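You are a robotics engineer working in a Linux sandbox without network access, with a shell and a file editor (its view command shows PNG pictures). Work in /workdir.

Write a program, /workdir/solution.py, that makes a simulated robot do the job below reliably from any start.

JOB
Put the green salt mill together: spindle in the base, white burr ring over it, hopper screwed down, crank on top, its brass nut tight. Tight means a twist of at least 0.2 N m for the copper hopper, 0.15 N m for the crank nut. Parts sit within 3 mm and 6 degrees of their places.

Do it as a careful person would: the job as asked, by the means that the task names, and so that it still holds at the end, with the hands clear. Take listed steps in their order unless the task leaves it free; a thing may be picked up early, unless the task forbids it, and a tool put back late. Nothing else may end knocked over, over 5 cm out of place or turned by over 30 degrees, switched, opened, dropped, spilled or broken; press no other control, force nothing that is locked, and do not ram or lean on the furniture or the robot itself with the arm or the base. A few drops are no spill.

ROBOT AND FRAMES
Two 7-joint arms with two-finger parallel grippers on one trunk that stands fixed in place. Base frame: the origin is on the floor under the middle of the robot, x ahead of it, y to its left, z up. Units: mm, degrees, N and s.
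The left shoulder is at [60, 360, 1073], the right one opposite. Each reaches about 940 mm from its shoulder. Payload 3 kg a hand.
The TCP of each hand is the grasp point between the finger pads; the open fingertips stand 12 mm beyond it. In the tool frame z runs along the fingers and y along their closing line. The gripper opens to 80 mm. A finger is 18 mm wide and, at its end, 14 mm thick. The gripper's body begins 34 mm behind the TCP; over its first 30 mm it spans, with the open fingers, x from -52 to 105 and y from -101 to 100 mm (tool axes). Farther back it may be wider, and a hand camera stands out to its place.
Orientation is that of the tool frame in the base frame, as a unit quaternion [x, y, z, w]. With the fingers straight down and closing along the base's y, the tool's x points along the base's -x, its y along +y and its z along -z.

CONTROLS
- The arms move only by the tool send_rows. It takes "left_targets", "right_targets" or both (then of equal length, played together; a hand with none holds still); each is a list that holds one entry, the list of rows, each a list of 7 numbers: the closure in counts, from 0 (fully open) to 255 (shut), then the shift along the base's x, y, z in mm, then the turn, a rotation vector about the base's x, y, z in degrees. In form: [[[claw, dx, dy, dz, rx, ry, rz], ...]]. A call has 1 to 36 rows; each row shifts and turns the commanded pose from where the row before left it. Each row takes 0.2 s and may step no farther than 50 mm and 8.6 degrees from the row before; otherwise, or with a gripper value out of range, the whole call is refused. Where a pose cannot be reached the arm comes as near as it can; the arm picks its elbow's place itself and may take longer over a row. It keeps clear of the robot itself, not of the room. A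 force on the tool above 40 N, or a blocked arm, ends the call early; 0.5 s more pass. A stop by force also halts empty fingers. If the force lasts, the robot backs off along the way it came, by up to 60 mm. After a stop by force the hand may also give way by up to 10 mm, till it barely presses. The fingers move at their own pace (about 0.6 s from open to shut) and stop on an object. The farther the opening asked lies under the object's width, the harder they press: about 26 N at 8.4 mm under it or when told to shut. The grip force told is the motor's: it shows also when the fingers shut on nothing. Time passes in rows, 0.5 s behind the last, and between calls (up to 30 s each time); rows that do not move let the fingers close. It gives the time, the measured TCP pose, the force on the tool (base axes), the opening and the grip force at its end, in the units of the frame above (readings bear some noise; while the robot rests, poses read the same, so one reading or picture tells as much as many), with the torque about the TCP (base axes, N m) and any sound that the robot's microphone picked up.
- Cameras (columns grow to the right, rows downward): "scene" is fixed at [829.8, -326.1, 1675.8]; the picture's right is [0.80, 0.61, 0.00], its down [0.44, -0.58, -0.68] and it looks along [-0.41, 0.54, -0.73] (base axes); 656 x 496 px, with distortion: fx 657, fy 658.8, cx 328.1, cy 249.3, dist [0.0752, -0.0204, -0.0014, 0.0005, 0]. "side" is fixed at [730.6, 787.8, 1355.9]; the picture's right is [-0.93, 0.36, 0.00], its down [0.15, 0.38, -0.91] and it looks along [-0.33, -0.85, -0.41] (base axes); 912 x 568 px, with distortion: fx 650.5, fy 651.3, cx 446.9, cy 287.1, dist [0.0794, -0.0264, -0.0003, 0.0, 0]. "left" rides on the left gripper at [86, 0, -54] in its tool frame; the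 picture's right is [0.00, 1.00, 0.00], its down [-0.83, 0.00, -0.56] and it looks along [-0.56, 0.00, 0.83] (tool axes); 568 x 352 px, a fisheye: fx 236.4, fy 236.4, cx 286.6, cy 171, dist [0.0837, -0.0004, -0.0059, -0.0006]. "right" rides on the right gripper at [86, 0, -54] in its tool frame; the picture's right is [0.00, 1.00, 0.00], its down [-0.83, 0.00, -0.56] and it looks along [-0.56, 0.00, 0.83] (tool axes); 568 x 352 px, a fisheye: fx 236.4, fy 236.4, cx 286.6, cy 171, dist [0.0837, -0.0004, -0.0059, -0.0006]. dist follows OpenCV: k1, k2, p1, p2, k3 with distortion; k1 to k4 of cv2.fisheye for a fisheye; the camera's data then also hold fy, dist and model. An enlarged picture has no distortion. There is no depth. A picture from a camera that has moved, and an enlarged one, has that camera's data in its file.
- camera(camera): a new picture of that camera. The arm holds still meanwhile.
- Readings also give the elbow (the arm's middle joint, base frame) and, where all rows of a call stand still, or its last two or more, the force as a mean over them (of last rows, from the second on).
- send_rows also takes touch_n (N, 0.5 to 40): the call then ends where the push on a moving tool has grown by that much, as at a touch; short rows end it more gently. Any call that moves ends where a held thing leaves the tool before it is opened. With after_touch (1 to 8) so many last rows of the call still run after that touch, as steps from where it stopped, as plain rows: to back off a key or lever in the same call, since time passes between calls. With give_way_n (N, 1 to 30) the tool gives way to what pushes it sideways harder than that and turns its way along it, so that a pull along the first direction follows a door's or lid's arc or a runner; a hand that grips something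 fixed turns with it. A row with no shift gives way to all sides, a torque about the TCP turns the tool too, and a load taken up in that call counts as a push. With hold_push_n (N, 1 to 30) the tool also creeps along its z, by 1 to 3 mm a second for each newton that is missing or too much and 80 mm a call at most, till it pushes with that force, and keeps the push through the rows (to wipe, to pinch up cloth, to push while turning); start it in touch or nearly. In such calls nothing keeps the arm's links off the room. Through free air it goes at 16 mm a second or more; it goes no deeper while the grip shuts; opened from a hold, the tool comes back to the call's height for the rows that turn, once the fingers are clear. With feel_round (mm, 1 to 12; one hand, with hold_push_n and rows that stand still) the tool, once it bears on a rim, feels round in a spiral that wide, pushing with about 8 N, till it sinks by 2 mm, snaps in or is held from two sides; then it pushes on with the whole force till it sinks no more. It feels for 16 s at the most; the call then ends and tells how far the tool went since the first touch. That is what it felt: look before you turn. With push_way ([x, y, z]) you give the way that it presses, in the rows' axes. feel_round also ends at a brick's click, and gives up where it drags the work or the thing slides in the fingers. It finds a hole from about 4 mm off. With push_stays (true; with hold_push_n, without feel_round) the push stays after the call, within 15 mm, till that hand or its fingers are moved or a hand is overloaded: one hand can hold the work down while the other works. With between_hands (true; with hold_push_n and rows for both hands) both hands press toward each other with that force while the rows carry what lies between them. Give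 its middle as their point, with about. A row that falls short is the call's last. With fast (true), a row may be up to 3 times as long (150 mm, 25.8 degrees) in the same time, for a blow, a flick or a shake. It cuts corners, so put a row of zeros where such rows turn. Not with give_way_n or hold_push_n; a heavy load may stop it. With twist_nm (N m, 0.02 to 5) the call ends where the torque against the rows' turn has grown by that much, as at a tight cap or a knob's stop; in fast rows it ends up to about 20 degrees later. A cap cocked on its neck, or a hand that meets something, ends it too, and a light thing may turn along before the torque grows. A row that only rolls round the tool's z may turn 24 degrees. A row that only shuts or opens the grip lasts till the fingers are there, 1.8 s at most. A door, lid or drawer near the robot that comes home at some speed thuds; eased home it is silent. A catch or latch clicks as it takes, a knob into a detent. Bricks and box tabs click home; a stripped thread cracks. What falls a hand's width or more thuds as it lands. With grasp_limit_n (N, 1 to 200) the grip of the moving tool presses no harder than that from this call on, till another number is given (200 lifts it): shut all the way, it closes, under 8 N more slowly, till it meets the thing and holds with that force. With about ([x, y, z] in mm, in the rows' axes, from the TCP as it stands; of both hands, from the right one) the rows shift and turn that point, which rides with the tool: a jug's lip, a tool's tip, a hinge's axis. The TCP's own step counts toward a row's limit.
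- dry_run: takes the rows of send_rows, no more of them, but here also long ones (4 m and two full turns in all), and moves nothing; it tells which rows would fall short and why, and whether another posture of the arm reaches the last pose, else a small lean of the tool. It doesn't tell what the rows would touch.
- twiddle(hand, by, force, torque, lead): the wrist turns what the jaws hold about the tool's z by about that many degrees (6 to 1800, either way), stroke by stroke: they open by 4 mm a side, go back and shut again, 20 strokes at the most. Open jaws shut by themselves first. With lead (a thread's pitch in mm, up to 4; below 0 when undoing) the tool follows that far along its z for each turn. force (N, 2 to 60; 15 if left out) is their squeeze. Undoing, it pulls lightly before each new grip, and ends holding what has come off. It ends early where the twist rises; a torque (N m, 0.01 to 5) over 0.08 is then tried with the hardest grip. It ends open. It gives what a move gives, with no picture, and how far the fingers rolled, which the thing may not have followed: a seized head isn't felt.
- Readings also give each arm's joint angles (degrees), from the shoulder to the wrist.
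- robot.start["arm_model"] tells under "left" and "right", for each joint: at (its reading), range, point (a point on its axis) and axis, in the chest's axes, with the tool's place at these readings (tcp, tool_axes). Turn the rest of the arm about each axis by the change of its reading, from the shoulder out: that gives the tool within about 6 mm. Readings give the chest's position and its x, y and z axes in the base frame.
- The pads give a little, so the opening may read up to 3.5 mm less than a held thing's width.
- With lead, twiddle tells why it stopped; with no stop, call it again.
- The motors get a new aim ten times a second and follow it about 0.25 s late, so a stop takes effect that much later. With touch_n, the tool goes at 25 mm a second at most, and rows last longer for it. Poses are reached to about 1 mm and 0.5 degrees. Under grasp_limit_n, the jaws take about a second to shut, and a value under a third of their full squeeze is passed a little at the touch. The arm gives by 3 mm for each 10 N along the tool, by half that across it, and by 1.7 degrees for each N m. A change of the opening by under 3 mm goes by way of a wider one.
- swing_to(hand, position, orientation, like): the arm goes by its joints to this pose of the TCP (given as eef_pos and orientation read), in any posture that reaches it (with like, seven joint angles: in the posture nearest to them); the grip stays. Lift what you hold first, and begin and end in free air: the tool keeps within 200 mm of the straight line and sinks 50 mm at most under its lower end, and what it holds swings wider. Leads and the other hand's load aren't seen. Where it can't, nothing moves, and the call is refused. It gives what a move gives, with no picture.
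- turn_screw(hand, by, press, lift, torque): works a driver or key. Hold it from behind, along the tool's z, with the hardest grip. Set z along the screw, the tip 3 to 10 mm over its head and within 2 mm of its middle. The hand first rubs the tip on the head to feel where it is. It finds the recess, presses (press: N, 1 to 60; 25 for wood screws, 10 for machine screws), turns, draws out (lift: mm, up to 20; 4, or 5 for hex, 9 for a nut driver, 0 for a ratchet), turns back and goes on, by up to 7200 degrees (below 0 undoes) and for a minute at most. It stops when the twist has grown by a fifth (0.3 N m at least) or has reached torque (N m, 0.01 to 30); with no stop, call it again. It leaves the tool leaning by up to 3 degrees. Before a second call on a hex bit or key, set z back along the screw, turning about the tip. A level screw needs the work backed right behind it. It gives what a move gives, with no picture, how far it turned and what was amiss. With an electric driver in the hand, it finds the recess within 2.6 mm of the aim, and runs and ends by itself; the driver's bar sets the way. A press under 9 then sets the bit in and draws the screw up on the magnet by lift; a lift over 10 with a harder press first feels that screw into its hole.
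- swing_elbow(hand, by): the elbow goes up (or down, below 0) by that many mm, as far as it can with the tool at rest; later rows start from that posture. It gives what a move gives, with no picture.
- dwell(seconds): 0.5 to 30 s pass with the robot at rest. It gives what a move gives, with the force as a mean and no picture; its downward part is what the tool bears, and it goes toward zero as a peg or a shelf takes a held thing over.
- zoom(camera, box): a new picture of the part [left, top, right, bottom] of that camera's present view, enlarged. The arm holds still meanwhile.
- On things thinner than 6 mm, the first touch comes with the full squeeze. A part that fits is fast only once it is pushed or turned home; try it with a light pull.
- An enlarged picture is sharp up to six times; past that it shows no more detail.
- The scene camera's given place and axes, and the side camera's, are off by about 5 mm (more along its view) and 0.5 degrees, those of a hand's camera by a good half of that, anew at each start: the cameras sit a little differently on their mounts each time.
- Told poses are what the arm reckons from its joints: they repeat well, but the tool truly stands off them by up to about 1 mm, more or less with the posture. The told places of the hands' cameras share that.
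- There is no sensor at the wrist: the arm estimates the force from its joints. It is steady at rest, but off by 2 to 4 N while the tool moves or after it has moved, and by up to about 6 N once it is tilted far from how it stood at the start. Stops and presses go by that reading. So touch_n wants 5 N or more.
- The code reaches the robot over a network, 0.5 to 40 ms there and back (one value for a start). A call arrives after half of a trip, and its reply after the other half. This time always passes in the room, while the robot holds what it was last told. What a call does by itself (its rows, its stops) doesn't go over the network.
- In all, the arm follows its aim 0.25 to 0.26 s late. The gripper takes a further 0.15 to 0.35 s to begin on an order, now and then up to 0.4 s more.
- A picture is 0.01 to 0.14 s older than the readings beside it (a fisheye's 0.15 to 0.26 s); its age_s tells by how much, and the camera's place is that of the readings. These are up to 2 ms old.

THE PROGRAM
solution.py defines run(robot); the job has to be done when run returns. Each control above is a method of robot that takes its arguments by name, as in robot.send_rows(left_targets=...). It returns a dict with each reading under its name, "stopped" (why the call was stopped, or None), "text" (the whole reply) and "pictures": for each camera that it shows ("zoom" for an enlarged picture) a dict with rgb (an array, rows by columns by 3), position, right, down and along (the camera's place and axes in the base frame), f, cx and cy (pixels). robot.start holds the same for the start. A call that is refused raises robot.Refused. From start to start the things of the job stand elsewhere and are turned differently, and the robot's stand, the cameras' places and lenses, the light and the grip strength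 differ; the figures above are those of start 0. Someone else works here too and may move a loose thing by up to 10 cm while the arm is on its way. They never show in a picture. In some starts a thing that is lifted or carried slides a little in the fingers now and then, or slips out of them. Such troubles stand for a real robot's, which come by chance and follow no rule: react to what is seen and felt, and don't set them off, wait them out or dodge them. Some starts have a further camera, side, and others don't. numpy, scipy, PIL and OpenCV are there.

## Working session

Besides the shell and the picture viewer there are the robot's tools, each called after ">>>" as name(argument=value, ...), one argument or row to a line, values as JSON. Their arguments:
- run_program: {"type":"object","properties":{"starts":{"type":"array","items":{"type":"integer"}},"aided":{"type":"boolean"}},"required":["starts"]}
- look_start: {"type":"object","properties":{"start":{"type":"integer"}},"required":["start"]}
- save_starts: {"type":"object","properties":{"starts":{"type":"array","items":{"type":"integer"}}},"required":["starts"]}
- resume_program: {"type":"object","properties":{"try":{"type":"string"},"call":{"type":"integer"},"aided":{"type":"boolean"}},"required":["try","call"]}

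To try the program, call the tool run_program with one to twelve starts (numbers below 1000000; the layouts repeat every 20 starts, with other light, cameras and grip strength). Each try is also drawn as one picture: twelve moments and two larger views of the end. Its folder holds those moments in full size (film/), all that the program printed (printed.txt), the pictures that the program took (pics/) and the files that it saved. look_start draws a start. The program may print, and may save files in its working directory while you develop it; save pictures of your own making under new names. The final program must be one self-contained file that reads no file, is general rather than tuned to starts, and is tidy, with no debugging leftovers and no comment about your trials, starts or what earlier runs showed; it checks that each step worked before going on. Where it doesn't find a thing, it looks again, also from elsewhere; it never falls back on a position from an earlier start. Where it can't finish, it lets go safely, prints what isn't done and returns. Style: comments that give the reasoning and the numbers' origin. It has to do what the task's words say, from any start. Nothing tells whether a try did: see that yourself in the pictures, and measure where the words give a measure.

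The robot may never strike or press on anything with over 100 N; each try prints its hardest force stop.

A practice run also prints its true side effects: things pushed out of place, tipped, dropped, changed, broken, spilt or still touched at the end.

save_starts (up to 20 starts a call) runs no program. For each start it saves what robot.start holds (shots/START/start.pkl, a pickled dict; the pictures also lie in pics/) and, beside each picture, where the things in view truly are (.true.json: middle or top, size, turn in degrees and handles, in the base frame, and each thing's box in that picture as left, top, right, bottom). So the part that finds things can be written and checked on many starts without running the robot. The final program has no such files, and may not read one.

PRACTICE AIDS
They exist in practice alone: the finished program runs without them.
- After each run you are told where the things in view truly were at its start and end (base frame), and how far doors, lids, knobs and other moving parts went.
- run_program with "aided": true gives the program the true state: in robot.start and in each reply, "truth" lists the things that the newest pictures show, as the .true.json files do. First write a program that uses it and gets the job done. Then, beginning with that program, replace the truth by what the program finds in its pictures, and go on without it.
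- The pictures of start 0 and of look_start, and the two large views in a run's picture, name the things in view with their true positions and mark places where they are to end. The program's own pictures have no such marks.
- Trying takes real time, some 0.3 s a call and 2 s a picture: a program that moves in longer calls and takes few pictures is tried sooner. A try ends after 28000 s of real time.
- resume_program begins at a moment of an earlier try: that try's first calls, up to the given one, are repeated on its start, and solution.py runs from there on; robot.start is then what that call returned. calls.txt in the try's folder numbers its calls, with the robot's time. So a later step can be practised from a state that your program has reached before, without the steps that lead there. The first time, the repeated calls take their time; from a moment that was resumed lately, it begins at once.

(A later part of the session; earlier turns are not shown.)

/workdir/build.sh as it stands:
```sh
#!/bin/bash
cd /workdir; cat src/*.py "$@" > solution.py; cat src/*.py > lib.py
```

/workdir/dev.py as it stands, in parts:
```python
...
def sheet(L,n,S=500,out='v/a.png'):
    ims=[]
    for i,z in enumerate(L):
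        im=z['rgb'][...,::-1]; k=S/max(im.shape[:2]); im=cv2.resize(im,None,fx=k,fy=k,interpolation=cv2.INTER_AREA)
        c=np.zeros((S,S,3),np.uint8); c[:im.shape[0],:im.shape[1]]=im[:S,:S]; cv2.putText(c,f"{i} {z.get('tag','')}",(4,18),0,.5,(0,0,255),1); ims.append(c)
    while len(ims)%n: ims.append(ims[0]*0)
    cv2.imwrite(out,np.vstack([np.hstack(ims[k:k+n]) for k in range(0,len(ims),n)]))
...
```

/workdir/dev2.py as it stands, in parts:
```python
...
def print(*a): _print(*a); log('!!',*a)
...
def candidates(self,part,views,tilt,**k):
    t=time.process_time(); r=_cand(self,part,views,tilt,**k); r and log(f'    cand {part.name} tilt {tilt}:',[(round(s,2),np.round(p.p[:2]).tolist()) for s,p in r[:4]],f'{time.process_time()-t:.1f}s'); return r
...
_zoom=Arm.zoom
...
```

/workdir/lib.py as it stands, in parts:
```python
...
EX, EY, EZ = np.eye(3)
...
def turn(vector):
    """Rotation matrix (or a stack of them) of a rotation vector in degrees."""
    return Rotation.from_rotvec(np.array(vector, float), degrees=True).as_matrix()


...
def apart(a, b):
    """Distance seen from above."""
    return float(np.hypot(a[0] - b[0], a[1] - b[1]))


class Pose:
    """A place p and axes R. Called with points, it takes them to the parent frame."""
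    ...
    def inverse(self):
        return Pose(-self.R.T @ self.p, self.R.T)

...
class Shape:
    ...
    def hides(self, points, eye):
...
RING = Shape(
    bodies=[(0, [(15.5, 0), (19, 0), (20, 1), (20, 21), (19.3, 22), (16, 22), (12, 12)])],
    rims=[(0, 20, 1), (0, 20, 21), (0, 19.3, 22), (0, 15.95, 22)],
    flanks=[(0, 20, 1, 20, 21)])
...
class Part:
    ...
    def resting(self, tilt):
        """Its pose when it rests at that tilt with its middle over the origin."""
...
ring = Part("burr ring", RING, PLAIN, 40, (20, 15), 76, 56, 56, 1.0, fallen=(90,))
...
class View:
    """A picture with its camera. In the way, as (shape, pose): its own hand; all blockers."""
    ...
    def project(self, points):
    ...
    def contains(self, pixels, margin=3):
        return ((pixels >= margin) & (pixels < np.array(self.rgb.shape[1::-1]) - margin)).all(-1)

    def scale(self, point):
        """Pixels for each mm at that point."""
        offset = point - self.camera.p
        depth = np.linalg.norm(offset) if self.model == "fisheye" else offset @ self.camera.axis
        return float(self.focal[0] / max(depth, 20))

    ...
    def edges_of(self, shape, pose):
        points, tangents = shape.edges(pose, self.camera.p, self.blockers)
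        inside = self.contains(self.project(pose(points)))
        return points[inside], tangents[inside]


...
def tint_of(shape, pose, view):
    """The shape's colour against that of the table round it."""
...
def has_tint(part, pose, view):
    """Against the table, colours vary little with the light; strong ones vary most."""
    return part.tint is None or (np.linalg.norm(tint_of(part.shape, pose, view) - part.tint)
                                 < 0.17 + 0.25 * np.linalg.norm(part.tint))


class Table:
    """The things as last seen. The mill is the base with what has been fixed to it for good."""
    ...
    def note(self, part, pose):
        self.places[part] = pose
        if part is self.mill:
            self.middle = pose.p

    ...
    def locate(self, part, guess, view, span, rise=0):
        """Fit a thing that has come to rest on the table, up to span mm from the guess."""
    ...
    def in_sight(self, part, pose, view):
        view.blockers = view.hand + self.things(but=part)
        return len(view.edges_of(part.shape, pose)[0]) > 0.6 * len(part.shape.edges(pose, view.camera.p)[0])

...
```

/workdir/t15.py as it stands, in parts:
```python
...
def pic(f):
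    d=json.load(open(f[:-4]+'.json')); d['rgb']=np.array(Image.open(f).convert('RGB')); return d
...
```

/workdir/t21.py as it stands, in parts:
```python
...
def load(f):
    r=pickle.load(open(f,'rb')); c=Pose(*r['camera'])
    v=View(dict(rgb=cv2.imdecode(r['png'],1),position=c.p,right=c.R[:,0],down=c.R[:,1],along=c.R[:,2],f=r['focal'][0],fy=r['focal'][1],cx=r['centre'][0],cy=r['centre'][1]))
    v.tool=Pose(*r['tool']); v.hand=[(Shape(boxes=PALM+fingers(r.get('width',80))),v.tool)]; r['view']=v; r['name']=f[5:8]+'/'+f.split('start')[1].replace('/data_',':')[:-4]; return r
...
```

```bash
cd /workdir && sed -n 380,720p src/6_job.py
```

```text
        if score < mill.sure:
            del table.places[mill]
            self.look_round(arm, table.middle)
            return False
        table.note(mill, pose)
        return True

    def see_spindle_end(self, arm):
        guess = Pose(self.table.middle + EZ * spindle.seat)
        view = arm.look(guess(EZ * 106), 16)
        freedoms = [Freedom(EZ, 30, guess.p)] + shifts(2, 2, 0.5)
        pose, score = self.table.fit(spindle, guess, view, freedoms, 0.25, SPINDLE_END)
        if score < spindle.sure and arm.part is crank:
            raise Trouble("the spindle's hexagon cannot be made out")
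        # Seen from the side, the thread's outline is ragged; for the nut the mill's axis will do.
        return guess if score < spindle.sure else pose

    def line_up(self, arm):
        """Bring the held part over the mill; returns the pose in which it will land."""
        part, table, pose = arm.part, self.table, None
        for _ in range(6):
            if table.mill not in table.places:
                self.survey(table.mill)
                self.take_turn(arm)
            pose = pose or self.plan_placing(arm, part, arm.held)
            if not pose:
                arm.misses += 3
                raise Trouble(f"as it is held, the {part.name} cannot be brought to the mill")
            self.travel(arm, self.lookout_for(part, arm.held, pose))
            self.see_held(arm)
            yaw, shift = bearing(pose.R[:, 0]), 0
            there = self.see_mill(arm)
            if there and part in (crank, nut):
                end = self.see_spindle_end(arm)
                shift = end.p - EZ * spindle.seat - table.middle
                if part is crank:
                    yaw += wrap(bearing(end.R[:, 0]) - yaw, 60)
            landing = there and self.landing(part, arm.held, yaw, table.cloud())
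            pose = landing and landing[0].shifted(shift)
            # A large correction would bring errors of the arm's own with it: look again from there.
            better = pose and self.lookout_for(part, arm.held, pose)
            if better and np.linalg.norm(better.p - arm.pose.p) < 7 and turn_between(better, arm.pose) < 8:
                return pose
        raise Trouble(f"the {part.name} cannot be lined up with the mill")

    def insert(self, arm):
        part = arm.part
        arm.misses += 1
        pose = self.line_up(arm)
        goal = pose @ arm.held.inverse()
        entry = EZ * (self.table.level + part.entry - pose.p[2])
        arm.creep(raised(goal.shifted(entry), arm.aim.p[2]))
        arm.creep(goal.shifted(entry))
        closing = goal.R[:, 1]
        for ahead, aside in PROBES:
            probe = goal.shifted(part.play * (ahead * np.cross(closing, EZ) + aside * closing))
            arm.creep(probe.shifted(entry))
            arm.settle_at(probe.shifted(entry))
            # Sliding down a chamfer can take more than the lightest touch.
            for force in (6, 12):
                arm.feel_to(probe.shifted(-EZ * (0 if part is ring else 4)), force, step=1.5)
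                arm.rest()
                high = arm.pose.p[2] - goal.p[2]
                if high < 2.2:
                    arm.let_go()
                    self.table.riders[part] = Pose(EZ * part.lands, pose.R)
                    return
            entry = EZ * (high + 3)
            arm.creep(probe.shifted(entry))
        raise Trouble(f"the {part.name} caught {high:.0f} mm above its place")

    def put_down(self, arm):
        """Leave the held part on a bare spot with room round it, to take it anew or for good."""
        part, table = arm.part, self.table
        with contextlib.suppress(Trouble):
            self.see_held(arm)
        others, opening, bare = table.cloud(), opening_for(part), table.bare_room()
        rest = self.rest_for(part, arm.held)[1] or table.dropped(part, arm.pose @ arm.held)
        rest = rest.shifted(-rest(part.middle) * (1, 1, 0))
        places = table.ground.reshape(*bare.shape, 3)[::5, ::5][bare[::5, ::5] > 20]
        plans = []
        for place, yaw in itertools.product(places, range(0, 360, 30)):
            pose = Pose(place * (1, 1, 0), turn(EZ * yaw)) @ rest
            hand = pose @ arm.held.inverse()
            # A part on its side may roll a little, so it needs bare table all round.
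            under = np.vstack([pose(corners([part.box])), hand(corners(fingers(opening)[::2]))])
            margin = sample(bare, (under - table.ground[0])[None, :, :2] / 5).min()
            cost = arm.effort(hand) + apart(place, table.middle) / 60
            if margin > 5 and cost < 12:
                plans.append((cost + 150 / min(margin, 50), pose, hand))
        best = np.inf, None
        for cost, pose, hand in sorted(plans, key=lambda plan: plan[0])[:400]:
            room = min(gap([part.box], [pose], others), room_for(hand, opening, others))
            cost += 400 / (1 + min(room, room_for(next(self.grasps(part, pose))[0], opening, others)))
            if room > 5 and cost < best[0] and arm.can_reach(raised(hand, hand.p[2] + 150), hand):
                best = cost, hand
        hand = best[1]
        if not hand:
            raise Trouble(f"there is no place to put the {part.name} down")
        self.travel(arm, raised(hand, self.safe_height(arm, hand)))
        # It may hang lower than it did, so any touch near the table will do.
        if arm.feel_to(hand.shifted(-EZ * 10), force=8, step=3) > 35:
            table.bare &= np.linalg.norm((table.ground - hand.p)[:, :2], axis=1) > 40
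            raise Trouble(f"the {part.name} met something on its way down")
        table.note(part, table.dropped(part, arm.pose @ arm.held))
        arm.let_go()

    # ----- checking and tightening -----

    def see_crank(self, arm):
        """How the crank is turned on the mill; until the nut is tight it sags by up to 6 degrees."""
        table = self.table
        hub = table.pose_of(crank).p
        view = arm.look(hub + EZ * 15, 105)
        pose, _ = table.fit(crank, Pose(hub, turn(EY * 4)), view, [Freedom(EZ, 180, hub)], 2)
        freedoms = [Freedom(pose.R[:, 1], 6, hub), Freedom(EZ, 4, hub)] + shifts(0.6, 0.6, 1)
        pose, score = table.fit(crank, pose, view, freedoms, 1)
        table.riders[crank] = Pose(hub - table.middle, pose.R)
        return score > crank.sure

    def see_rider(self, arm, part):
        """The pose, from the mill's middle, of a part on it (on the axis, else askew); or None."""
        table, shape, sure = self.table, part.shape, part.sure
        guess = Pose(table.middle + EZ * (part.seat + 5))
        if part is crank:
            # The dark hub hardly shows against the hopper's inside, but its arm vouches for it.
            sure -= 0.15 if self.see_crank(arm) else 0
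            shape, guess.R = HUB, table.riders[crank].R
        middle = shape.cloud.mean(0)
        radius = np.linalg.norm(shape.cloud - middle, axis=1).max()
        view = arm.look(guess(middle), radius + 12)
        pose, score = table.fit(part, guess, view, shifts(1.5, 1.5, 8), 0.8, shape)
        if score < sure + 0.05:
            freedoms = [Freedom(way, 24, guess(middle)) for way in (EX, EY)] + shifts(4, 4, 12)
            step = max(radius / 11, 1.5)
            askew = table.fit(part, guess.shifted(EZ * 5), view, freedoms, step, shape)
            pose, score = plainest([(pose, score), askew])
        if score < sure:
            return None
        table.riders[part] = Pose(-table.middle) @ pose
        return table.riders[part]

    def over_mill(self, turned):
        """Bring an empty hand above the mill, which it measures; returns that arm."""
        for _ in range(4):
            self.survey(self.table.mill)
            arm = self.active
            if not arm or self.stretch(arm, self.table.middle) > 780:
                arm = min(self.arms, key=lambda arm: self.stretch(arm, self.table.middle))
            self.take_turn(arm)
            easy = arm.easy_yaw(self.table.middle)
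            yaw = np.clip(arm.yaw_of(arm.aim) + turned, easy - 130, easy + 130)
            self.travel(arm, Pose(self.table.middle + EZ * HOVER, facing(yaw)))
            if self.see_mill(arm):
                return arm
        raise Trouble("the mill is never where it was seen")

    def check_seat(self, part, highest):
        """Make sure that it is straight on the mill and no higher; returns the arm above it.

        The job allows 3 mm and 6 degrees; the crank sags that much until the nut is tight.
        """
        for turned in (0, 70, -140):
            arm = self.over_mill(turned)
            pose = self.see_rider(arm, part)
            if pose:
                break
        else:
            del self.table.riders[part]
            raise Trouble(f"the {part.name} is not on the mill")
        off = np.linalg.norm(pose.p - EZ * np.clip(pose.p[2], part.seat, highest))
        lean = angle_between(pose.axis, EZ)
        if off > 3 or lean > (13 if part is crank else 6):
            # Once its thread has caught, it would take the whole mill along.
            if pose.p[2] > part.lands - 1.5:
                self.lift_off(part)
            raise Trouble(f"the {part.name} sat {off:.1f} mm and {lean:.0f} degrees off")
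        return arm

    def lift_off(self, part):
        arm, hand = self.plan_grasp(part)
        self.travel(arm, raised(hand, self.table.level + HOVER))
        self.take(arm, part, hand)

    def screw_down(self, arm, part, grip, pitch, torque):
        """Turn the part until it stops on its seat; the TCP stays grip mm above its foot."""
        arm.open_to(opening_for(part))
        left = self.table.riders[part].p[2] - part.seat
        for _ in range(6):
            hand = Pose(self.table.pose_of(part).p + EZ * grip, facing(arm.yaw_of(arm.aim)))
            arm.creep(hand)
            arm.settle_at(hand)
            reply = arm.call("twiddle", hand=arm.name, by=1080, force=15, torque=torque, lead=pitch)
            arm.aim, arm.closure = arm.pose, closure_for(arm.width)
            if not self.see_rider(arm, part):
                raise Trouble(f"the {part.name} cannot be made out on the mill")
            before, left = left, self.table.riders[part].p[2] - part.seat
            # A whole call takes it down by 3 mm or more; its height is seen to about 1 mm.
            stuck = before - left < 1
            if left < 2.5 and (stuck or "stopped:" in reply["text"]):
                return
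            if stuck:
                break
        raise Trouble(f"the {part.name} stays {left:.1f} mm above its seat")

    def roll_tight(self, arm, part, degrees):
        """Turn on clockwise with the hardest grip, yielding after every 20 degrees or less."""
        yaw = arm.easy_yaw(arm.aim.p) + degrees / 2 if degrees > 30 else arm.yaw_of(arm.aim)
        arm.go(Pose(arm.aim.p, facing(yaw)))
        arm.shut()
        if not arm.grips(part):
            raise Trouble(f"the fingers did not get hold of the {part.name}")
        for turned in np.linspace(0, degrees, 2 + degrees // 21)[1:]:
            arm.move(Pose(arm.aim.p, facing(yaw - turned)), turn_step=min(7, degrees / 4))
            yield
        arm.open_to(opening_for(part))

    def tighten_hopper(self):
        """The heavy base slips on the table only at 0.35 N m, which sets the torque."""
        arm = self.check_seat(hopper, hopper.lands + 1)
        # Gripping its top 15 mm keeps the palm off the spindle's tip.
        self.screw_down(arm, hopper, 70, 2.0, 0.3)
        list(self.roll_tight(arm, hopper, 8))

    def block_crank(self, arm):
        """Hold level fingers in the knob's way, or spindle and crank would turn with the nut."""
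        middle = self.table.middle
        for off, opening in itertools.product((50, 40, 60, 30, 70), (0, 54)):
            # Straight from the shoulder the wrist would come too near it.
            way = bearing(arm.shoulder - middle) - arm.side * off
            stop = Pose(middle + 82 * heading(way) + EZ * 161, facing(way + 180, 90))
            way_in = [stop.shifted(out * heading(way)) for out in (0, 12, 24, 36, 48)]
            above = stop.shifted(80 * heading(way) + EZ * 75)
            if gap(fingers(opening), way_in, self.table.cloud()) > 5 and arm.can_reach(above, way_in[-1], stop):
                arm.open_to(opening)
                arm.go(above, way_in[-1], step=25)
                arm.creep(stop)
                arm.open_to(min(opening, 28))
                return heading(way - 90)
        raise Trouble(f"the {arm.name} hand cannot reach the crank's knob")

    def unblock_crank(self, arm):
        if abs(arm.aim.axis[2]) < 0.1 and not arm.part:
            arm.open_to(arm.width + 20 * (arm.width > 10))
            arm.go(arm.aim.shifted(-70 * arm.aim.axis), step=15)
            self.park(arm)

    def tighten_nut(self):
        arm = self.check_seat(nut, nut.lands + 1)
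        if not self.see_crank(arm):
            raise Trouble("the crank cannot be made out")
        helper = self.other(arm)
        push = self.block_crank(helper)
        self.screw_down(arm, nut, 14, 1.0, 0.25)
        # The nut tightens over a further third of a turn, until the pads slip at 0.27 N m or more.
        # The knob's push on the other hand tells the twist, to about 0.05 N m.
        for _ in range(3):
            pushes = [helper.force @ push for _ in self.roll_tight(arm, nut, 240)]
            arm.rest(2)
            twist = (np.mean(pushes[-7:]) - helper.force @ push) * KNOB_X / 1000
            if twist > 0.15:
                break
        if twist < 0.1:
            raise Trouble(f"the nut takes a twist of only {twist:.2f} N m")
        self.unblock_crank(helper)

    # ----- the whole -----

    def recover(self):
        """After trouble: find out what the hands still hold, and take them up out of the way."""
        for arm in self.arms:
            arm.rest()
            arm.aim = arm.pose
            if arm.has_dropped():
                if apart(arm.pose.p, self.table.middle) < 40:
                    self.table.riders[arm.part] = Pose(EZ * arm.part.lands)
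                else:
                    self.table.places[arm.part] = self.table.dropped(arm.part, arm.pose @ arm.held)
                arm.part = None
            self.unblock_crank(arm)
            if not arm.part and arm.closure == SHUT:
                arm.open_to(arm.width + 14)
        for arm in self.arms:
            self.rise(arm)

    def mount(self, part):
        attempts = ATTEMPTS
        while attempts > 0:
            try:
                if self.active.part and self.active.misses >= 3:
                    self.put_down(self.active)
                if part not in self.table.riders:
                    if not self.active.part:
                        self.pick(part)
                    self.insert(self.active)
                if part is hopper:
                    self.tighten_hopper()
                if part is nut:
                    self.tighten_nut()
                self.check_seat(part, part.seat)
                if part in (ring, hopper):
                    self.table.fix(part)
                self.done.append(part)
                return
            except (Trouble, self.robot.Refused) as trouble:
                print(f"{part.name}: {trouble}")
                attempts -= ATTEMPTS // 2 if isinstance(trouble, Lost) else 1
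                self.recover()
        raise Trouble(f"the {part.name} could not be mounted")

    def withdraw(self):
        """Put down what is still held and take the hands clear."""
        for arm in self.arms if self.table.middle is not None else ():
            try:
                if arm.part:
                    self.put_down(arm)
                self.park(arm)
            except (Trouble, self.robot.Refused) as trouble:
                print(f"While withdrawing: {trouble}")


def run(robot):
    job = Job(robot)
    try:
        job.find_base()
        for part in PARTS:
            job.mount(part)
        print("The mill is together.")
    except (Trouble, robot.Refused) as trouble:
        print(f"Gave up: {trouble}. Not done:", ", ".join(p.name for p in PARTS if p not in job.done))
    job.withdraw()
```

```bash
cd /workdir && cat t21.py; echo ------; cat dev.py; echo ------; cat lay.py; echo -----; cat res.py; echo ----; cat dev2.py; echo ----; cat t18.py t20.py; cat t15.py; ls runs | tail -30
```

```text
from dev import *
import glob
def load(f):
    r=pickle.load(open(f,'rb')); c=Pose(*r['camera'])
    v=View(dict(rgb=cv2.imdecode(r['png'],1),position=c.p,right=c.R[:,0],down=c.R[:,1],along=c.R[:,2],f=r['focal'][0],fy=r['focal'][1],cx=r['centre'][0],cy=r['centre'][1]))
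    v.tool=Pose(*r['tool']); v.hand=[(Shape(boxes=PALM+fingers(r.get('width',80))),v.tool)]; r['view']=v; r['name']=f[5:8]+'/'+f.split('start')[1].replace('/data_',':')[:-4]; return r
if __name__=='__main__':
    L=[]
    for f in sorted(glob.glob('runs/054*/data_*.pkl')):
        r=load(f)
        if r['kind']=='end':
            v=r['view']; c=np.array(r['truth']['ring']['centre']); ax=unit(r['axes']['ring']*(1,1,0)); d=unit(v.camera.p-c)@ax
            L.append(dict(rgb=v.rgb,tag=f"{r['name']} {'TOP' if d>0 else 'FOOT'} {d:.2f}"))
    print(len(L)); sheet(L,4,440)
------
from lib import *
import pickle
K0=Pose([-.86,.94,.81],turn([.2,-.12,-.17]).T)
def V0(z):
    v=View(z); v.camera=v.camera@K0; return v
def draw(view,items,tag='',gamma=.7):
    im=(255*(view.rgb/255)**gamma).astype(np.uint8)
    for (shape,pose),col in zip(items,[(255,0,0),(0,255,255),(255,0,255),(255,255,0),(0,255,0),(0,0,255),(255,128,0)]*3):
        P,_=view.edges_of(shape,pose)
        for u in view.project(pose(P)): cv2.circle(im,tuple(np.round(u*16).astype(int).tolist()),12,col,-1,cv2.LINE_AA,4)
    return dict(rgb=im,tag=tag)
def sheet(L,n,S=500,out='v/a.png'):
    ims=[]
    for i,z in enumerate(L):
        im=z['rgb'][...,::-1]; k=S/max(im.shape[:2]); im=cv2.resize(im,None,fx=k,fy=k,interpolation=cv2.INTER_AREA)
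        c=np.zeros((S,S,3),np.uint8); c[:im.shape[0],:im.shape[1]]=im[:S,:S]; cv2.putText(c,f"{i} {z.get('tag','')}",(4,18),0,.5,(0,0,255),1); ims.append(c)
    while len(ims)%n: ims.append(ims[0]*0)
    cv2.imwrite(out,np.vstack([np.hstack(ims[k:k+n]) for k in range(0,len(ims),n)]))
def tune(make,x0,views,pose_of,ws=(1,.7,.5,.4,.3,.3),sig=1.):
    """fit shape params: make(x)->Shape, pose_of(x,view)->Pose"""
    x=np.array(x0,float)
    for w in ws:
        A=[];B=[]
        for v in views:
            sh=make(x,v); po=pose_of(x,v); P,T=v.edges_of(sh,po); 
            if len(P)<3: continue
            P=po(P); n=v.normals(P,T@po.R.T); u=v.project(P); d,wt=v.nearest_edges(u,n,max(2,round(w*v.scale(P.mean(0)))))
            J=[]
            for e in np.eye(len(x)):
                s2=make(x+.05*e,v); p2=pose_of(x+.05*e,v); s2.bodies=[]; s2.boxes=[]; Q,_=s2.edges(p2,v.camera.p); Q=p2(Q)
                j=np.linalg.norm(P[:,None]-Q[None],axis=2).argmin(1); J.append(((v.project(Q[j])-u)*n).sum(1)/.05)
            A.append(np.array(J).T*np.sqrt(wt)[:,None]); B.append(d*np.sqrt(wt))
        A=np.vstack(A);B=np.hstack(B); m=np.zeros(len(x))
        for it in range(10):
            W=1/np.sqrt(1+(A@m-B)**2); m=np.linalg.lstsq(np.vstack([A*W[:,None],np.eye(len(x))/sig]),np.r_[B*W,(x0-x)/sig],rcond=None)[0]
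        x=x+m
    return x
------


# ======================= data set of lying parts =======================
_gr=Job.grasps
def grasps(self,part,pose):
    for h,c in _gr(self,part,pose):
        if abs(pose.axis[2])<.9 or (h.R[2,0]<-0.25 and (part is not ring or h.p[2]<self.table.level+20)): yield h,c
Job.grasps=grasps
def rest_for(self,part,held):
    rests=[(np.inf,None)]
    for tilt in range(-60,61):
        pose=self.table.dropped(part,Pose(R=facing(0,tilt)@held.R)); hand=(pose@held.inverse()).shifted(-EZ*self.table.level)
        if hand(corners(BODY))[:,2].min()>4 and hand(corners(fingers(0)))[:,2].min()>-1: rests.append((abs(angle_between(pose.axis,EZ)-87),pose))
    return min(rests,key=lambda r:r[0])
Job.rest_for=rest_for
Job.plan_placing=lambda self,arm,part,held: True
ND=[0]; AX={}
def save(v,kind,t,**k):
    pp=lambda q:(q.p.copy(),q.R.copy()); ND[0]+=1
    pickle.dump(dict(kind=kind,png=cv2.imencode('.png',v.rgb)[1],camera=pp(v.camera),tool=pp(v.tool),focal=v.focal,centre=v.centre,truth=dict(ALL),axes=dict(AX),middle=t.middle,
        places={k.name:pp(v) for k,v in t.places.items()},**k),open(f'data_{ND[0]:03d}.pkl','wb'))
ALL={}
def run(robot):
    job=Job(robot); t=job.table; job.find_base(); key=lambda p:p.name.split()[-1]
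    for part in (ring,hopper,nut):
        for _ in range(3):
            try:
                job.pick(part); arm=job.active; job.put_down(arm); AX[key(part)]=t.places[part].axis; job.rise(arm)
                job.look_round(arm,t.places[part].p); ALL.update(SEEN); q=ALL[key(part)]
                ax=unit(AX[key(part)]*(1,1,0)); R=turn(EZ*(bearing(ax)+90)); t.places[part]=Pose(np.array(q['centre'])*(1,1,0)+EZ*t.level,R)@part.resting(90)
                print(part.name,q['centre'],q['tilt'],np.round(AX[key(part)],2)); break
            except Trouble as e: print(e); job.recover()
    for lo in LOOKOUTS[:3]:
        arm=job.go_to_lookout(*lo)
        if arm:
            for s in (-72,72): v=arm.zoom(arm.fisheye.centre+(s,-10),100); ALL.update(SEEN); save(v,'wide',t)
            for part in (ring,hopper,nut):
                v=arm.look(np.array(ALL[key(part)]['centre']),part.radius+45); save(v,'close',t,part=key(part))
    for part in (ring,hopper,nut):
        c=np.array(ALL[key(part)]['centre']); arm=min(job.arms,key=lambda a:job.stretch(a,c)); job.take_turn(arm)
        for off in (-100,-30,40):
            try:
                job.travel(arm,Pose((*c[:2],t.level+HOVER),facing(arm.easy_yaw(c)+off)))
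                save(arm.look(c,170),'round',t,part=key(part)); save(arm.look(c,part.radius+45),'close',t,part=key(part))
            except Trouble as e: print(e); job.recover()
        if part is ring:
            for back in (0,180):
                for d in (0,60):
                    yaw=bearing(AX['ring'])+back; h=Pose((*(c+d*heading(yaw))[:2],t.level+HOVER-20),facing(yaw))
                    if np.isfinite(arm.effort(h)) and arm.can_reach(h): job.travel(arm,h); save(arm.look(c,32),'end',t,part='ring')
    job.withdraw()
-----


# ======================= resume harness =======================
def run(robot):
    st=dict(robot.start); st.update(robot.dwell(seconds=0.5)); pics={}; tr={}
    for c in ('left','right','scene'):
        r=robot.camera(camera=c); pics[c]=r['pictures'][c]
        for t in r.get('truth',[]): tr[t['name'].split()[-1]]=t
    st['pictures']=pics; st.setdefault('arm_model',{'left':{'point':[[60,360,0]]},'right':{'point':[[60,-360,0]]}})
    robot.start=st; job=Job(robot); t=job.table; t.note(t.mill,Pose((*tr['base']['centre'][:2],918)))
    for part in PARTS[:4]:
        q=tr.get(part.name.split()[-1])
        if q is None or (apart(q['centre'],t.middle)<45 and abs(q['centre'][2]-918-part.seat-part.middle[2])<(9 if part is crank else 4)):
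            t.riders[part]=Pose(EZ*part.seat,turn(EZ*(q or {}).get('yaw',0))); job.done.append(part)
            if part in (ring,hopper): t.fix(part)
        else: break
    log('done',[p.name for p in job.done])
    try:
        for a in job.arms: job.rise(a); a.calibrate()
        job.go_to_lookout(*LOOKOUTS[0]); a=job.active
        job.search(a,[a.zoom(a.fisheye.centre+(s,-10),100) for s in (-72,72)])
        for part in PARTS:
            if part not in job.done: job.mount(part)
        print("The mill is together.")
    except (Trouble, robot.Refused) as trouble: print('Gave up',trouble)
    job.withdraw()
----


# ======================= dev hooks =======================
import pickle, time
LOG=[]; TRUTH={}; LASTV=[None]; SEEN={}
def dev_draw(view,items,tag=''):
    im=(255*(view.rgb/255)**.7).astype(np.uint8)
    for (shape,pose),col in zip(items,[(255,0,0),(0,255,255),(255,0,255),(255,255,0)]*3):
        P,_=view.edges_of(shape,pose)
        for u in view.project(pose(P)): cv2.circle(im,tuple(np.round(u*16).astype(int).tolist()),12,col,-1,cv2.LINE_AA,4)
    cv2.putText(im,tag,(4,im.shape[0]-8),0,.55,(255,0,0),1)
    LOG.append(tag); cv2.imwrite(f'fit_{len(LOG):03d}.jpg',im[...,::-1])
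def nm(shape):
    return next((k for k,v in globals().items() if v is shape),'MILL' if shape.bodies else 'pads')
def ps(p): return f"{np.round(p.p,1).tolist()} ax{np.round(np.degrees(np.arcsin(np.clip(p.axis[:2],-1,1))),1).tolist()}{' up' if p.axis[2]>.5 else ' down' if p.axis[2]<-.5 else ' side'} yaw{bearing(p.R[:,0]):.1f}"
_LF=open('log.txt','w')
def log(*a): _LF.write(' '.join(map(str,a))+'\n'); _LF.flush()
_print=print
def print(*a): _print(*a); log('!!',*a)
import sys
_fit=fit
def fit(shape,guess,views,*a,**k):
    p,s=_fit(shape,guess,views,*a,**k); names=[sys._getframe(i).f_code.co_name for i in (1,2,3)]
    if 'candidates' in names or 'spot_base' in names: return p,s
    who=next(n for n in names if n not in('fit','locate','slid'))
    log(f'    fit#{len(LOG)+1} {who} {nm(shape)} {ps(p)} s={s:.2f} moved {np.round(p.p-guess.p,1).tolist()}')
    dev_draw(views[-1],[(shape,p)],f'{len(LOG)+1} {who} {nm(shape)} {s:.2f}'); return p,s
_cand=Table.candidates
def candidates(self,part,views,tilt,**k):
    t=time.process_time(); r=_cand(self,part,views,tilt,**k); r and log(f'    cand {part.name} tilt {tilt}:',[(round(s,2),np.round(p.p[:2]).tolist()) for s,p in r[:4]],f'{time.process_time()-t:.1f}s'); return r
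Table.candidates=candidates
_call=Arm.call
def call(self,control,**a):
    r=_call(self,control,**a)
    o={k:v for k,v in a.items() if not k.endswith('targets')}
    extra=[l for l in r['text'].split('\n') if not l.startswith(('left','right','chest','time_s'))]
    if r.get('stopped') or extra or (o and control!='dwell'):
        log(f"    [{r.get('time_s')}] {self.name} {control} {o} -> {self.pose.p.tolist()} yaw {self.yaw_of(self.pose):.0f} tilt {angle_between(self.pose.axis,-EZ):.0f} w={self.width} gf={self.readings[self.name+'_grip_force']} F={self.force.tolist()} Tz={self.torque[2]} | {' / '.join(extra)[:260]}")
    return r
Arm.call=call
_rt=Job.roll_tight
def roll_tight(self,arm,part,deg):
    F=[]
    for _ in _rt(self,arm,part,deg):
        F.append(self.other(arm).force[:2]); yield
    if part is nut:
        arm.rest(2); d=np.array(F)-self.other(arm).force[:2]; log('  PUSH',np.round(d@unit(d.sum(0)),1).tolist())
Job.roll_tight=roll_tight
_zoom=Arm.zoom
def zoom(self,middle,half):
    rb=self.robot; z=rb.zoom
    class P:
        def __getattr__(s,n): return getattr(rb,n)
        def zoom(s,**k):
            r=z(**k); ch=[]; SEEN.clear()
            for t in r.get('truth',[]):
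                v=(t['centre'],t.get('tilt')); n=t['name'].split()[-1]
                if n in TRUTH and (np.abs(np.subtract(TRUTH[n][0],v[0])).max()>=1 or TRUTH[n][1]!=v[1]): ch.append((n,v[0],t.get('yaw'),v[1]))
                TRUTH[n]=v; SEEN[n]=t
            if ch: log('    truth',ch)
            return r
    self.robot=P()
    try: LASTV[0]=_zoom(self,middle,half); return LASTV[0]
    finally: self.robot=rb
Arm.zoom=zoom
def _trace(name):
    f=getattr(Job,name)
    def g(self,*a,**k):
        log(f"[{self.arms[0].readings['time_s']} cpu {time.process_time():.0f}] {name}",*[x.name for x in a if hasattr(x,'name')]); r=f(self,*a,**k)
        if name=='plan_grasp': log('    ->',r[0].name,np.round(r[1].p,1).tolist(),f'yaw {r[0].yaw_of(r[1]):.0f} tilt {-np.degrees(np.arcsin(r[1].R[2,0])):.0f}')
        if name=='see_held': log('    held',ps(a[0].held))
        return r
    setattr(Job,name,g)
for _n in 'mount pick plan_grasp insert see_held check_seat screw_down block_crank recover go_to_lookout put_down'.split():
    if hasattr(Job,_n): _trace(_n)

_NS=[0]
def _dump(name):
    f=getattr(Job,name); pp=lambda q:(q.p.copy(),q.R.copy())
    def g(self,arm,*a):
        t=self.table
        rec=dict(method=name,args=[x.name for x in a],arm=arm.name,part=arm.part and arm.part.name,held=arm.part and pp(arm.held),
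                 middle=t.middle.copy(),places={k.name:pp(v) for k,v in t.places.items()},riders={k.name:pp(v) for k,v in t.riders.items()},nfixed=len(t.mill.shape.bodies)-1)
        first=[]; look=arm.look
        def lk(*b):
            v=look(*b)
            if not first: first.append(1); rec.update(png=cv2.imencode('.png',v.rgb)[1],camera=pp(v.camera),tool=pp(v.tool),focal=v.focal,centre=v.centre,width=arm.width,truth=dict(SEEN),pose=pp(arm.pose))
            return v
        arm.look=lk
        try: r=f(self,arm,*a)
        finally:
            del arm.look
            if first: _NS[0]+=1; pickle.dump(rec,open(f'see_{_NS[0]:03d}.pkl','wb'))
        n={'burr ring':'ring'}
        if name=='see_held':
            k=n.get(arm.part.name,arm.part.name); tr=rec['truth'].get(k); now=Pose(*rec['tool'])@arm.held; was=Pose(*rec['tool'])@Pose(*rec['held'])
            if tr: log(f'  HELD {k} true-est {np.round(np.array(tr["centre"])-now(arm.part.middle),1).tolist()} true-prior {np.round(np.array(tr["centre"])-was(arm.part.middle),1).tolist()} tilt true {tr.get("tilt")} est {angle_between(now.axis,EZ):.1f}')
        return r
    setattr(Job,name,g)
for _n in 'see_held see_mill see_rider see_spindle_end see_loose'.split(): _dump(_n)
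----
from t15 import *
import time
t=Table(); t.note(t.mill,Pose((572,-22,918))); t.riders[ring]=Pose(EZ*56); t.fix(ring); t.riders[hopper]=Pose(EZ*59); t.fix(hopper); t.riders[spindle]=Pose(EZ*43)
t.note(block,Pose((687,55,918),turn(EZ*-135))); t.note(nut,Pose((460,6,918)))
P=np.array((623,154,931.))
L=[]
for f in sorted(glob.glob('runs/051_start34/pics/*_zoom.png')):
    n=int(os.path.basename(f)[:3])
    if n<270 or n>345: continue
    v=View(pic(f)); u=v.project(P); s=v.scale(P)
    if not v.contains(u,30): continue
    t0=time.time()
    if s<2.3:
        c=t.candidates(crank,[v],crank.fallen); print(n,f'wide {s:.1f}',[(round(s,2),round(apart(p(crank.middle),P))) for s,p in c[:4]],round(time.time()-t0,1)); continue
    p,sc=t.identify(crank,Pose((581.3,157.7,917.8),turn(EZ*11)),v)
    print(n,f'{s:.1f} tilt {angle_between(p.axis,EZ):.0f} y{bearing(p.R[:,0]):.0f} s={sc:.2f} d{np.round(p(crank.middle)-P,1)}',round(time.time()-t0,1))
    d=draw(v,[(CRANK,p)],f'{n}'); x,y=u.astype(int); r=int(60*s); d['rgb']=np.ascontiguousarray(d['rgb'][max(0,y-r):y+r,max(0,x-r):x+r]); L.append(d)
sheet(L[:4],2,600)
from t19 import *
import pickle
t=Table(); t.note(t.mill,Pose((618,-67,917.6))); t.riders[spindle]=Pose(EZ*43)
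t.note(crank,Pose((545,90,918),turn(EZ*-71))@Pose((-38,0,0)))
P=np.array((485,29,938.))
for n in 136,146,164:
    v=View(pic(f'runs/053_start44/pics/{n}_zoom.png'))
    step=min(ring.radius/5,5); places=table_grid(v,t.middle,450,step); mid=places+ring.resting(90)(ring.middle)
    a=v.around(t.unexplained(v),mid,8); b=v.around(v.paleness(),places,ring.radius); k=np.linalg.norm(mid-P,axis=1).argmin()
    print(n,'rough',a[k],'pale',b[k],step)
    pl=places[(a>.04)&(b>.15)]
    for g in spots(ring,90,v,pl,step,10): print('  ',round(apart(g(ring.middle),P)),np.round(tint_of(RING,g,v),2),has_tint(ring,g,v),t.in_sight(ring,g,v),round(t.locate(ring,g,v,step)[1],2),end=';')
    print()
L=[]
for f in sorted(glob.glob('runs/053*/see_*.pkl')):
    r=pickle.load(open(f,'rb'))
    if r['method']=='see_loose' and r['args']==['burr ring'] and len(L)<3: L.append(dict(rgb=cv2.imdecode(r['png'],1),tag=f[5:])); print(r['truth'].get('ring'))
L+=crops('053_start44',P,137,137,28)
sheet(L,2,600)
from dev import *
import json,glob,os
from PIL import Image
def pic(f):
    d=json.load(open(f[:-4]+'.json')); d['rgb']=np.array(Image.open(f).convert('RGB')); return d
if __name__=='__main__':
    L=[]
    for f in sorted(glob.glob('runs/040_start2/pics/*_zoom.png')):
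        n=int(os.path.basename(f)[:3])
        if n<390: continue
        v=View(pic(f)); u=v.project(np.array([582,335,929.])); s=v.scale(np.array([582,335,929.]))
        if s>3.2 and v.contains(u,40):
            r=int(22*s); x,y=u.astype(int); L.append(dict(rgb=np.ascontiguousarray(v.rgb[max(0,y-r):y+r,max(0,x-r):x+r]),tag=f'{n} {s:.1f}'))
    print(len(L)); sheet(L[:15],5,260)
049_start1
049_start12
049_start13
049_start4
050_start4
051_start15
051_start16
051_start18
051_start19
051_start30
051_start34
052_start34
053_start40
053_start41
053_start42
053_start43
053_start44
053_start45
053_start46
053_start47
053_start48
053_start52
053_start54
053_start57
054_start15
054_start16
054_start40
054_start41
054_start43
054_start46
```

```bash
cd /workdir && cat > t22.py <<'E'
from t21 import *
import collections
for d in sorted(glob.glob('runs/054*')):
    fs=sorted(glob.glob(d+'/data_*.pkl')); 
    if not fs: print(d,'none'); continue
    R=[load(f) for f in fs]
    print(d,collections.Counter((r['kind'],r.get('part')) for r in R))
    r=R[-1]
    for k,q in r['truth'].items(): print('   ',k,q['centre'],q.get('tilt'),q.get('yaw'),np.round(r['axes'].get(k,0),2))
E
python3 t22.py
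```

```text
runs/054_start15 none
runs/054_start16 Counter({('wide', None): 6, ('close', 'ring'): 6, ('close', 'hopper'): 6, ('close', 'nut'): 6, ('end', 'ring'): 4, ('round', 'ring'): 3, ('round', 'hopper'): 3, ('round', 'nut'): 3})
    base [517.0, 103.0, 953.0] 0 -93.0 0
    spindle [396.0, 106.0, 976.0] 0 -178.0 0
    ring [491.0, 396.0, 938.0] 90 120.0 [-0.84 -0.49  0.24]
    crank [388.0, 237.0, 937.0] 0 75.0 0
    hopper [466.0, -23.0, 946.0] 91 149.0 [-0.52 -0.85  0.05]
    nut [556.0, 457.0, 930.0] 90 -1.0 [0.01 0.91 0.43]
    block [547.0, 225.0, 928.0] 0 -90.0 0
    rack [755.0, 440.0, 927.0] 0 -90.0 0
    drawer [575.0, 586.0, 770.0] None None 0
    plate [745.0, 80.0, 930.0] 0 -90.0 0
runs/054_start40 Counter({('wide', None): 6, ('close', 'ring'): 6, ('close', 'hopper'): 6, ('close', 'nut'): 6, ('end', 'ring'): 4, ('round', 'ring'): 3, ('round', 'hopper'): 3, ('round', 'nut'): 3})
    base [527.0, 154.0, 953.0] 0 -92.0 0
    spindle [494.0, 262.0, 976.0] 0 -28.0 0
    ring [507.0, 448.0, 938.0] 90 30.0 [ 0.48 -0.84  0.25]
    crank [436.0, 176.0, 937.0] 0 -89.0 0
    hopper [472.0, 5.0, 947.0] 91 -89.0 [-0.97 -0.01  0.25]
    nut [620.0, 405.0, 926.0] 180 45.0 [ 0.46 -0.78  0.42]
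    block [597.0, 275.0, 928.0] 0 -90.0 0
    rack [805.0, 490.0, 927.0] 0 -90.0 0
    drawer [625.0, 636.0, 770.0] None None 0
    plate [795.0, 130.0, 930.0] 0 -90.0 0
runs/054_start41 none
runs/054_start43 Counter({('wide', None): 6, ('close', 'ring'): 6, ('close', 'hopper'): 6, ('close', 'nut'): 6, ('end', 'ring'): 4, ('round', 'ring'): 3, ('round', 'hopper'): 3, ('round', 'nut'): 3})
    base [644.0, -77.0, 953.0] 0 118.0 0
    spindle [741.0, 259.0, 936.0] 86 163.0 0
    ring [540.0, -94.0, 938.0] 90 -90.0 [-0.97  0.01  0.24]
    crank [682.0, 17.0, 937.0] 0 -8.0 0
    hopper [366.0, 370.0, 37.0] 0 34.0 0
    nut [597.0, 85.0, 930.0] 90 121.0 [ 0.83  0.49 -0.26]
    block [697.0, 75.0, 928.0] 0 -90.0 0
    plate [895.0, -70.0, 930.0] 0 -90.0 0
    drawer [725.0, -22.0, 770.0] None None 0
    rack [905.0, 290.0, 927.0] 0 -90.0 0
runs/054_start46 none
```

```bash
cd /workdir && ./build.sh dev2.py >/dev/null; cat > t23.py <<'E'
from t21 import *
from t15 import pic
import time,sys
BY={'ring':ring,'hopper':hopper,'nut':nut,'spindle':spindle,'crank':crank,'block':block}
def table_for(r,but):
    t=Table(); t.note(t.mill,Pose(r['middle']))
    for k,v in r['places'].items():
        p=BY.get(k.split()[-1])
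        if p and p not in (ring,hopper,nut): t.note(p,Pose(*v))
    return t
def cases():
    for f in sorted(glob.glob('runs/054*/data_*.pkl')):
        r=load(f)
        if r['kind'] in('wide','round'):
            for k in ('ring','hopper','nut'):
                q=r['truth'][k]; c=np.array(q['centre'],float); v=r['view']
                if c[2]>900 and v.contains(v.project(c),30) and not v.hand[0][0].hides(v.tool.inverse()(c[None]),v.tool.inverse()(v.camera.p))[0]:
                    yield r['name']+' '+r['kind'],v,table_for(r,k),BY[k],c
    t=Table(); t.note(t.mill,Pose((618,-67,917.6))); t.riders[spindle]=Pose(EZ*43)
    t.note(crank,Pose((545,90,918),turn(EZ*-71))@Pose((-38,0,0)))
    for n in 136,146,164: yield f'053/44:{n}',View(pic(f'runs/053_start44/pics/{n}_zoom.png')),t,ring,np.array((485,29,938.))
if __name__=='__main__':
    for name,v,t,part,c in cases():
        if len(sys.argv)>1 and sys.argv[1] not in part.name: continue
        t0=time.time(); C=t.candidates(part,[v],part.fallen); d=[apart(p(part.middle),c) for s,p in C]
        k=next((i for i,x in enumerate(d) if x<10),None)
        print(f'{name:18s} {part.name[-6:]:6s} sc {v.scale(c):.1f} rank {k} true {C[k][0] if k is not None else 0:.2f} false',[round(s,2) for (s,p),x in zip(C,d) if x>=10][:5],f'{time.time()-t0:.1f}s')
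E
python3 t23.py
```

```text
054/16:001 wide    hopper sc 1.4 rank 0 true 0.74 false [] 2.5s
054/16:002 wide    r ring sc 1.3 rank None true 0.00 false [0.77, 0.75, 0.72, 0.64, 0.64] 3.0s
054/16:002 wide    nut    sc 1.2 rank 0 true 0.74 false [0.49] 8.4s
054/16:007 wide    r ring sc 1.6 rank None true 0.00 false [0.69, 0.65, 0.64, 0.64, 0.63] 3.4s
054/16:007 wide    nut    sc 1.4 rank 0 true 0.73 false [] 7.0s
054/16:016 round   r ring sc 1.3 rank None true 0.00 false [0.88, 0.86, 0.85, 0.83, 0.77] 2.3s
054/16:016 round   nut    sc 1.6 rank 0 true 0.54 false [] 5.4s
054/16:018 round   r ring sc 1.3 rank None true 0.00 false [0.84, 0.83, 0.81, 0.79, 0.79] 3.9s
054/16:018 round   hopper sc 0.7 rank None true 0.00 false [] 3.2s
054/16:018 round   nut    sc 1.4 rank 0 true 0.60 false [] 9.7s
054/16:020 round   r ring sc 1.3 rank None true 0.00 false [0.84, 0.82, 0.81, 0.77, 0.71] 3.5s
054/16:020 round   nut    sc 1.1 rank 0 true 0.63 false [] 8.3s
054/16:026 round   hopper sc 1.3 rank 0 true 0.76 false [] 2.9s
054/16:028 round   hopper sc 1.3 rank None true 0.00 false [] 3.2s
054/16:028 round   nut    sc 0.7 rank None true 0.00 false [] 10.5s
054/16:030 round   hopper sc 1.3 rank 0 true 0.74 false [] 2.4s
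054/16:030 round   nut    sc 0.7 rank 0 true 0.82 false [0.55] 6.3s
054/16:032 round   r ring sc 1.2 rank None true 0.00 false [0.84, 0.84, 0.83, 0.8, 0.73] 2.1s
054/16:032 round   nut    sc 1.3 rank 0 true 0.56 false [] 5.3s
054/16:034 round   r ring sc 1.3 rank None true 0.00 false [0.86, 0.85, 0.71, 0.7, 0.6] 3.2s
054/16:034 round   nut    sc 1.3 rank 0 true 0.62 false [] 7.9s
054/16:036 round   r ring sc 1.6 rank None true 0.00 false [0.83, 0.78, 0.7, 0.68, 0.68] 2.5s
054/16:036 round   nut    sc 1.3 rank 0 true 0.57 false [] 5.4s
054/40:001 wide    hopper sc 1.4 rank 0 true 0.81 false [] 1.5s
054/40:002 wide    r ring sc 1.3 rank None true 0.00 false [0.74, 0.73, 0.72, 0.71, 0.69] 2.5s
054/40:002 wide    nut    sc 1.1 rank 0 true 0.86 false [] 5.8s
054/40:007 wide    r ring sc 1.6 rank None true 0.00 false [0.73, 0.72, 0.71, 0.7, 0.67] 2.5s
054/40:007 wide    nut    sc 1.3 rank 0 true 0.81 false [] 5.6s
054/40:016 round   r ring sc 1.3 rank None true 0.00 false [0.88, 0.88, 0.88, 0.79, 0.7] 2.4s
054/40:016 round   nut    sc 1.4 rank 0 true 0.86 false [] 5.7s
054/40:018 round   r ring sc 1.3 rank None true 0.00 false [0.87, 0.85, 0.84, 0.62] 2.8s
054/40:018 round   nut    sc 1.1 rank 0 true 0.83 false [] 10.7s
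054/40:020 round   r ring sc 1.3 rank None true 0.00 false [0.77, 0.77, 0.75, 0.7, 0.69] 2.9s
054/40:020 round   nut    sc 1.0 rank 0 true 0.83 false [] 7.7s
054/40:026 round   hopper sc 1.3 rank 0 true 0.78 false [] 2.8s
054/40:028 round   hopper sc 1.3 rank 0 true 0.86 false [0.47] 1.8s
054/40:030 round   hopper sc 1.3 rank 0 true 0.66 false [0.66] 2.0s
054/40:032 round   r ring sc 1.2 rank None true 0.00 false [0.76, 0.75, 0.59] 1.8s
054/40:032 round   nut    sc 1.3 rank 0 true 0.84 false [] 6.1s
054/40:034 round   r ring sc 1.7 rank None true 0.00 false [0.87, 0.85, 0.84, 0.84, 0.77] 2.8s
054/40:034 round   nut    sc 1.3 rank 0 true 0.83 false [] 8.5s
054/40:036 round   r ring sc 1.9 rank None true 0.00 false [0.85, 0.85, 0.85, 0.83, 0.76] 2.9s
054/40:036 round   nut    sc 1.3 rank 0 true 0.85 false [] 6.4s
054/43:001 wide    r ring sc 1.4 rank 0 true 0.80 false [] 1.1s
054/43:002 wide    r ring sc 1.4 rank None true 0.00 false [] 1.4s
054/43:002 wide    nut    sc 1.3 rank 1 true 0.67 false [0.69, 0.55, 0.48, 0.47] 6.6s
054/43:016 round   r ring sc 1.3 rank None true 0.00 false [] 1.7s
054/43:018 round   r ring sc 1.3 rank None true 0.00 false [0.65, 0.65, 0.51, 0.48, 0.47] 3.0s
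054/43:018 round   nut    sc 1.0 rank 0 true 0.70 false [0.58, 0.57, 0.56, 0.55, 0.55] 10.2s
054/43:020 round   r ring sc 1.3 rank None true 0.00 false [0.75, 0.6] 1.7s
054/43:020 round   nut    sc 1.0 rank 0 true 0.69 false [] 4.9s
054/43:032 round   r ring sc 1.2 rank 7 true 0.67 false [0.85, 0.84, 0.83, 0.8, 0.8] 2.4s
054/43:032 round   nut    sc 1.3 rank 0 true 0.62 false [] 4.6s
054/43:034 round   r ring sc 1.0 rank None true 0.00 false [0.85, 0.81, 0.78, 0.77, 0.73] 2.0s
054/43:034 round   nut    sc 1.3 rank 0 true 0.58 false [] 6.2s
054/43:036 round   r ring sc 1.3 rank None true 0.00 false [0.85, 0.84, 0.83, 0.82, 0.7] 3.2s
054/43:036 round   nut    sc 1.3 rank 0 true 0.61 false [] 8.4s
053/44:136         r ring sc 1.4 rank None true 0.00 false [0.48, 0.46] 1.5s
053/44:146         r ring sc 1.5 rank None true 0.00 false [0.71, 0.7, 0.69, 0.69, 0.68] 2.6s
053/44:164         r ring sc 1.5 rank None true 0.00 false [0.71, 0.69, 0.69, 0.69, 0.69] 2.5s
```

```bash
cd /workdir && cat > t24.py <<'E'
from t23 import *
L=[]
for name,v,t,part,c in cases():
    if part is not ring: continue
    best=[]
    for yaw in range(0,360,20):
        g=Pose(c*(1,1,0)+EZ*t.level,turn(EZ*yaw))@ring.resting(90)
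        v.blockers=[]
        best.append(t.locate(ring,g,v,4))
    p,s=max(best,key=lambda b:b[1])
    u=v.project(c); sc=v.scale(c); x,y=u.astype(int); r=int(40*sc)
    k=4
    raw=v.rgb[max(0,y-r):y+r,max(0,x-r):x+r]
    im=cv2.resize(raw,None,fx=k,fy=k,interpolation=cv2.INTER_CUBIC)
    P,_=v.edges_of(RING,p); im2=im.copy()
    for q in (v.project(p(P))-(max(0,x-r),max(0,y-r))+.5)*k: cv2.circle(im2,tuple(np.round(q).astype(int).tolist()),1,(255,0,0),-1)
    print(name,f'{s:.2f}',round(apart(p(ring.middle),c)),np.round(tint_of(RING,p,v),2),has_tint(ring,p,v),t.in_sight(ring,p,v),len(P))
    L+=[dict(rgb=im,tag=name),dict(rgb=im2,tag=f'{s:.2f}')]
sheet(L[::1][:48],8,220)
E
python3 t24.py
```

```text
054/16:002 wide 0.60 3 [ 0.01 -0.06] True True 295
054/16:007 wide 0.59 2 [ 0.02 -0.05] True True 267
054/16:016 round 0.60 0 [ 0.02 -0.06] True True 168
054/16:018 round 0.68 3 [ 0.03 -0.06] True True 259
054/16:020 round 0.65 1 [ 0.02 -0.06] True True 264
054/16:032 round 0.60 1 [ 0.02 -0.06] True True 277
054/16:034 round 0.62 1 [ 0.02 -0.07] True True 265
054/16:036 round 0.61 1 [ 0.02 -0.06] True True 208
054/40:002 wide 0.61 2 [ 0.02 -0.05] True True 170
054/40:007 wide 0.63 1 [ 0.02 -0.06] True True 264
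054/40:016 round 0.63 1 [ 0.02 -0.06] True True 160
054/40:018 round 0.78 1 [ 0.03 -0.06] True True 169
054/40:020 round 0.61 0 [ 0.03 -0.05] True True 260
054/40:032 round 0.59 1 [ 0.02 -0.05] True True 264
054/40:034 round 0.70 1 [ 0.03 -0.06] True True 259
054/40:036 round 0.66 1 [ 0.03 -0.05] True True 228
054/43:001 wide 0.85 1 [ 0.03 -0.06] True True 169
054/43:002 wide 0.82 1 [ 0.03 -0.06] True True 169
054/43:016 round 0.83 1 [ 0.03 -0.06] True True 165
054/43:018 round 0.75 1 [ 0.02 -0.06] True True 163
054/43:020 round 0.70 1 [ 0.02 -0.05] True True 161
054/43:032 round 0.69 2 [ 0.03 -0.06] True True 183
054/43:034 round 0.61 3 [ 0.03 -0.05] True True 262
054/43:036 round 0.71 3 [ 0.02 -0.05] True True 260
053/44:136 0.67 3 [ 0.02 -0.06] True True 162
053/44:146 0.61 2 [ 0.02 -0.05] True True 163
053/44:164 0.60 2 [ 0.02 -0.06] True True 163
```

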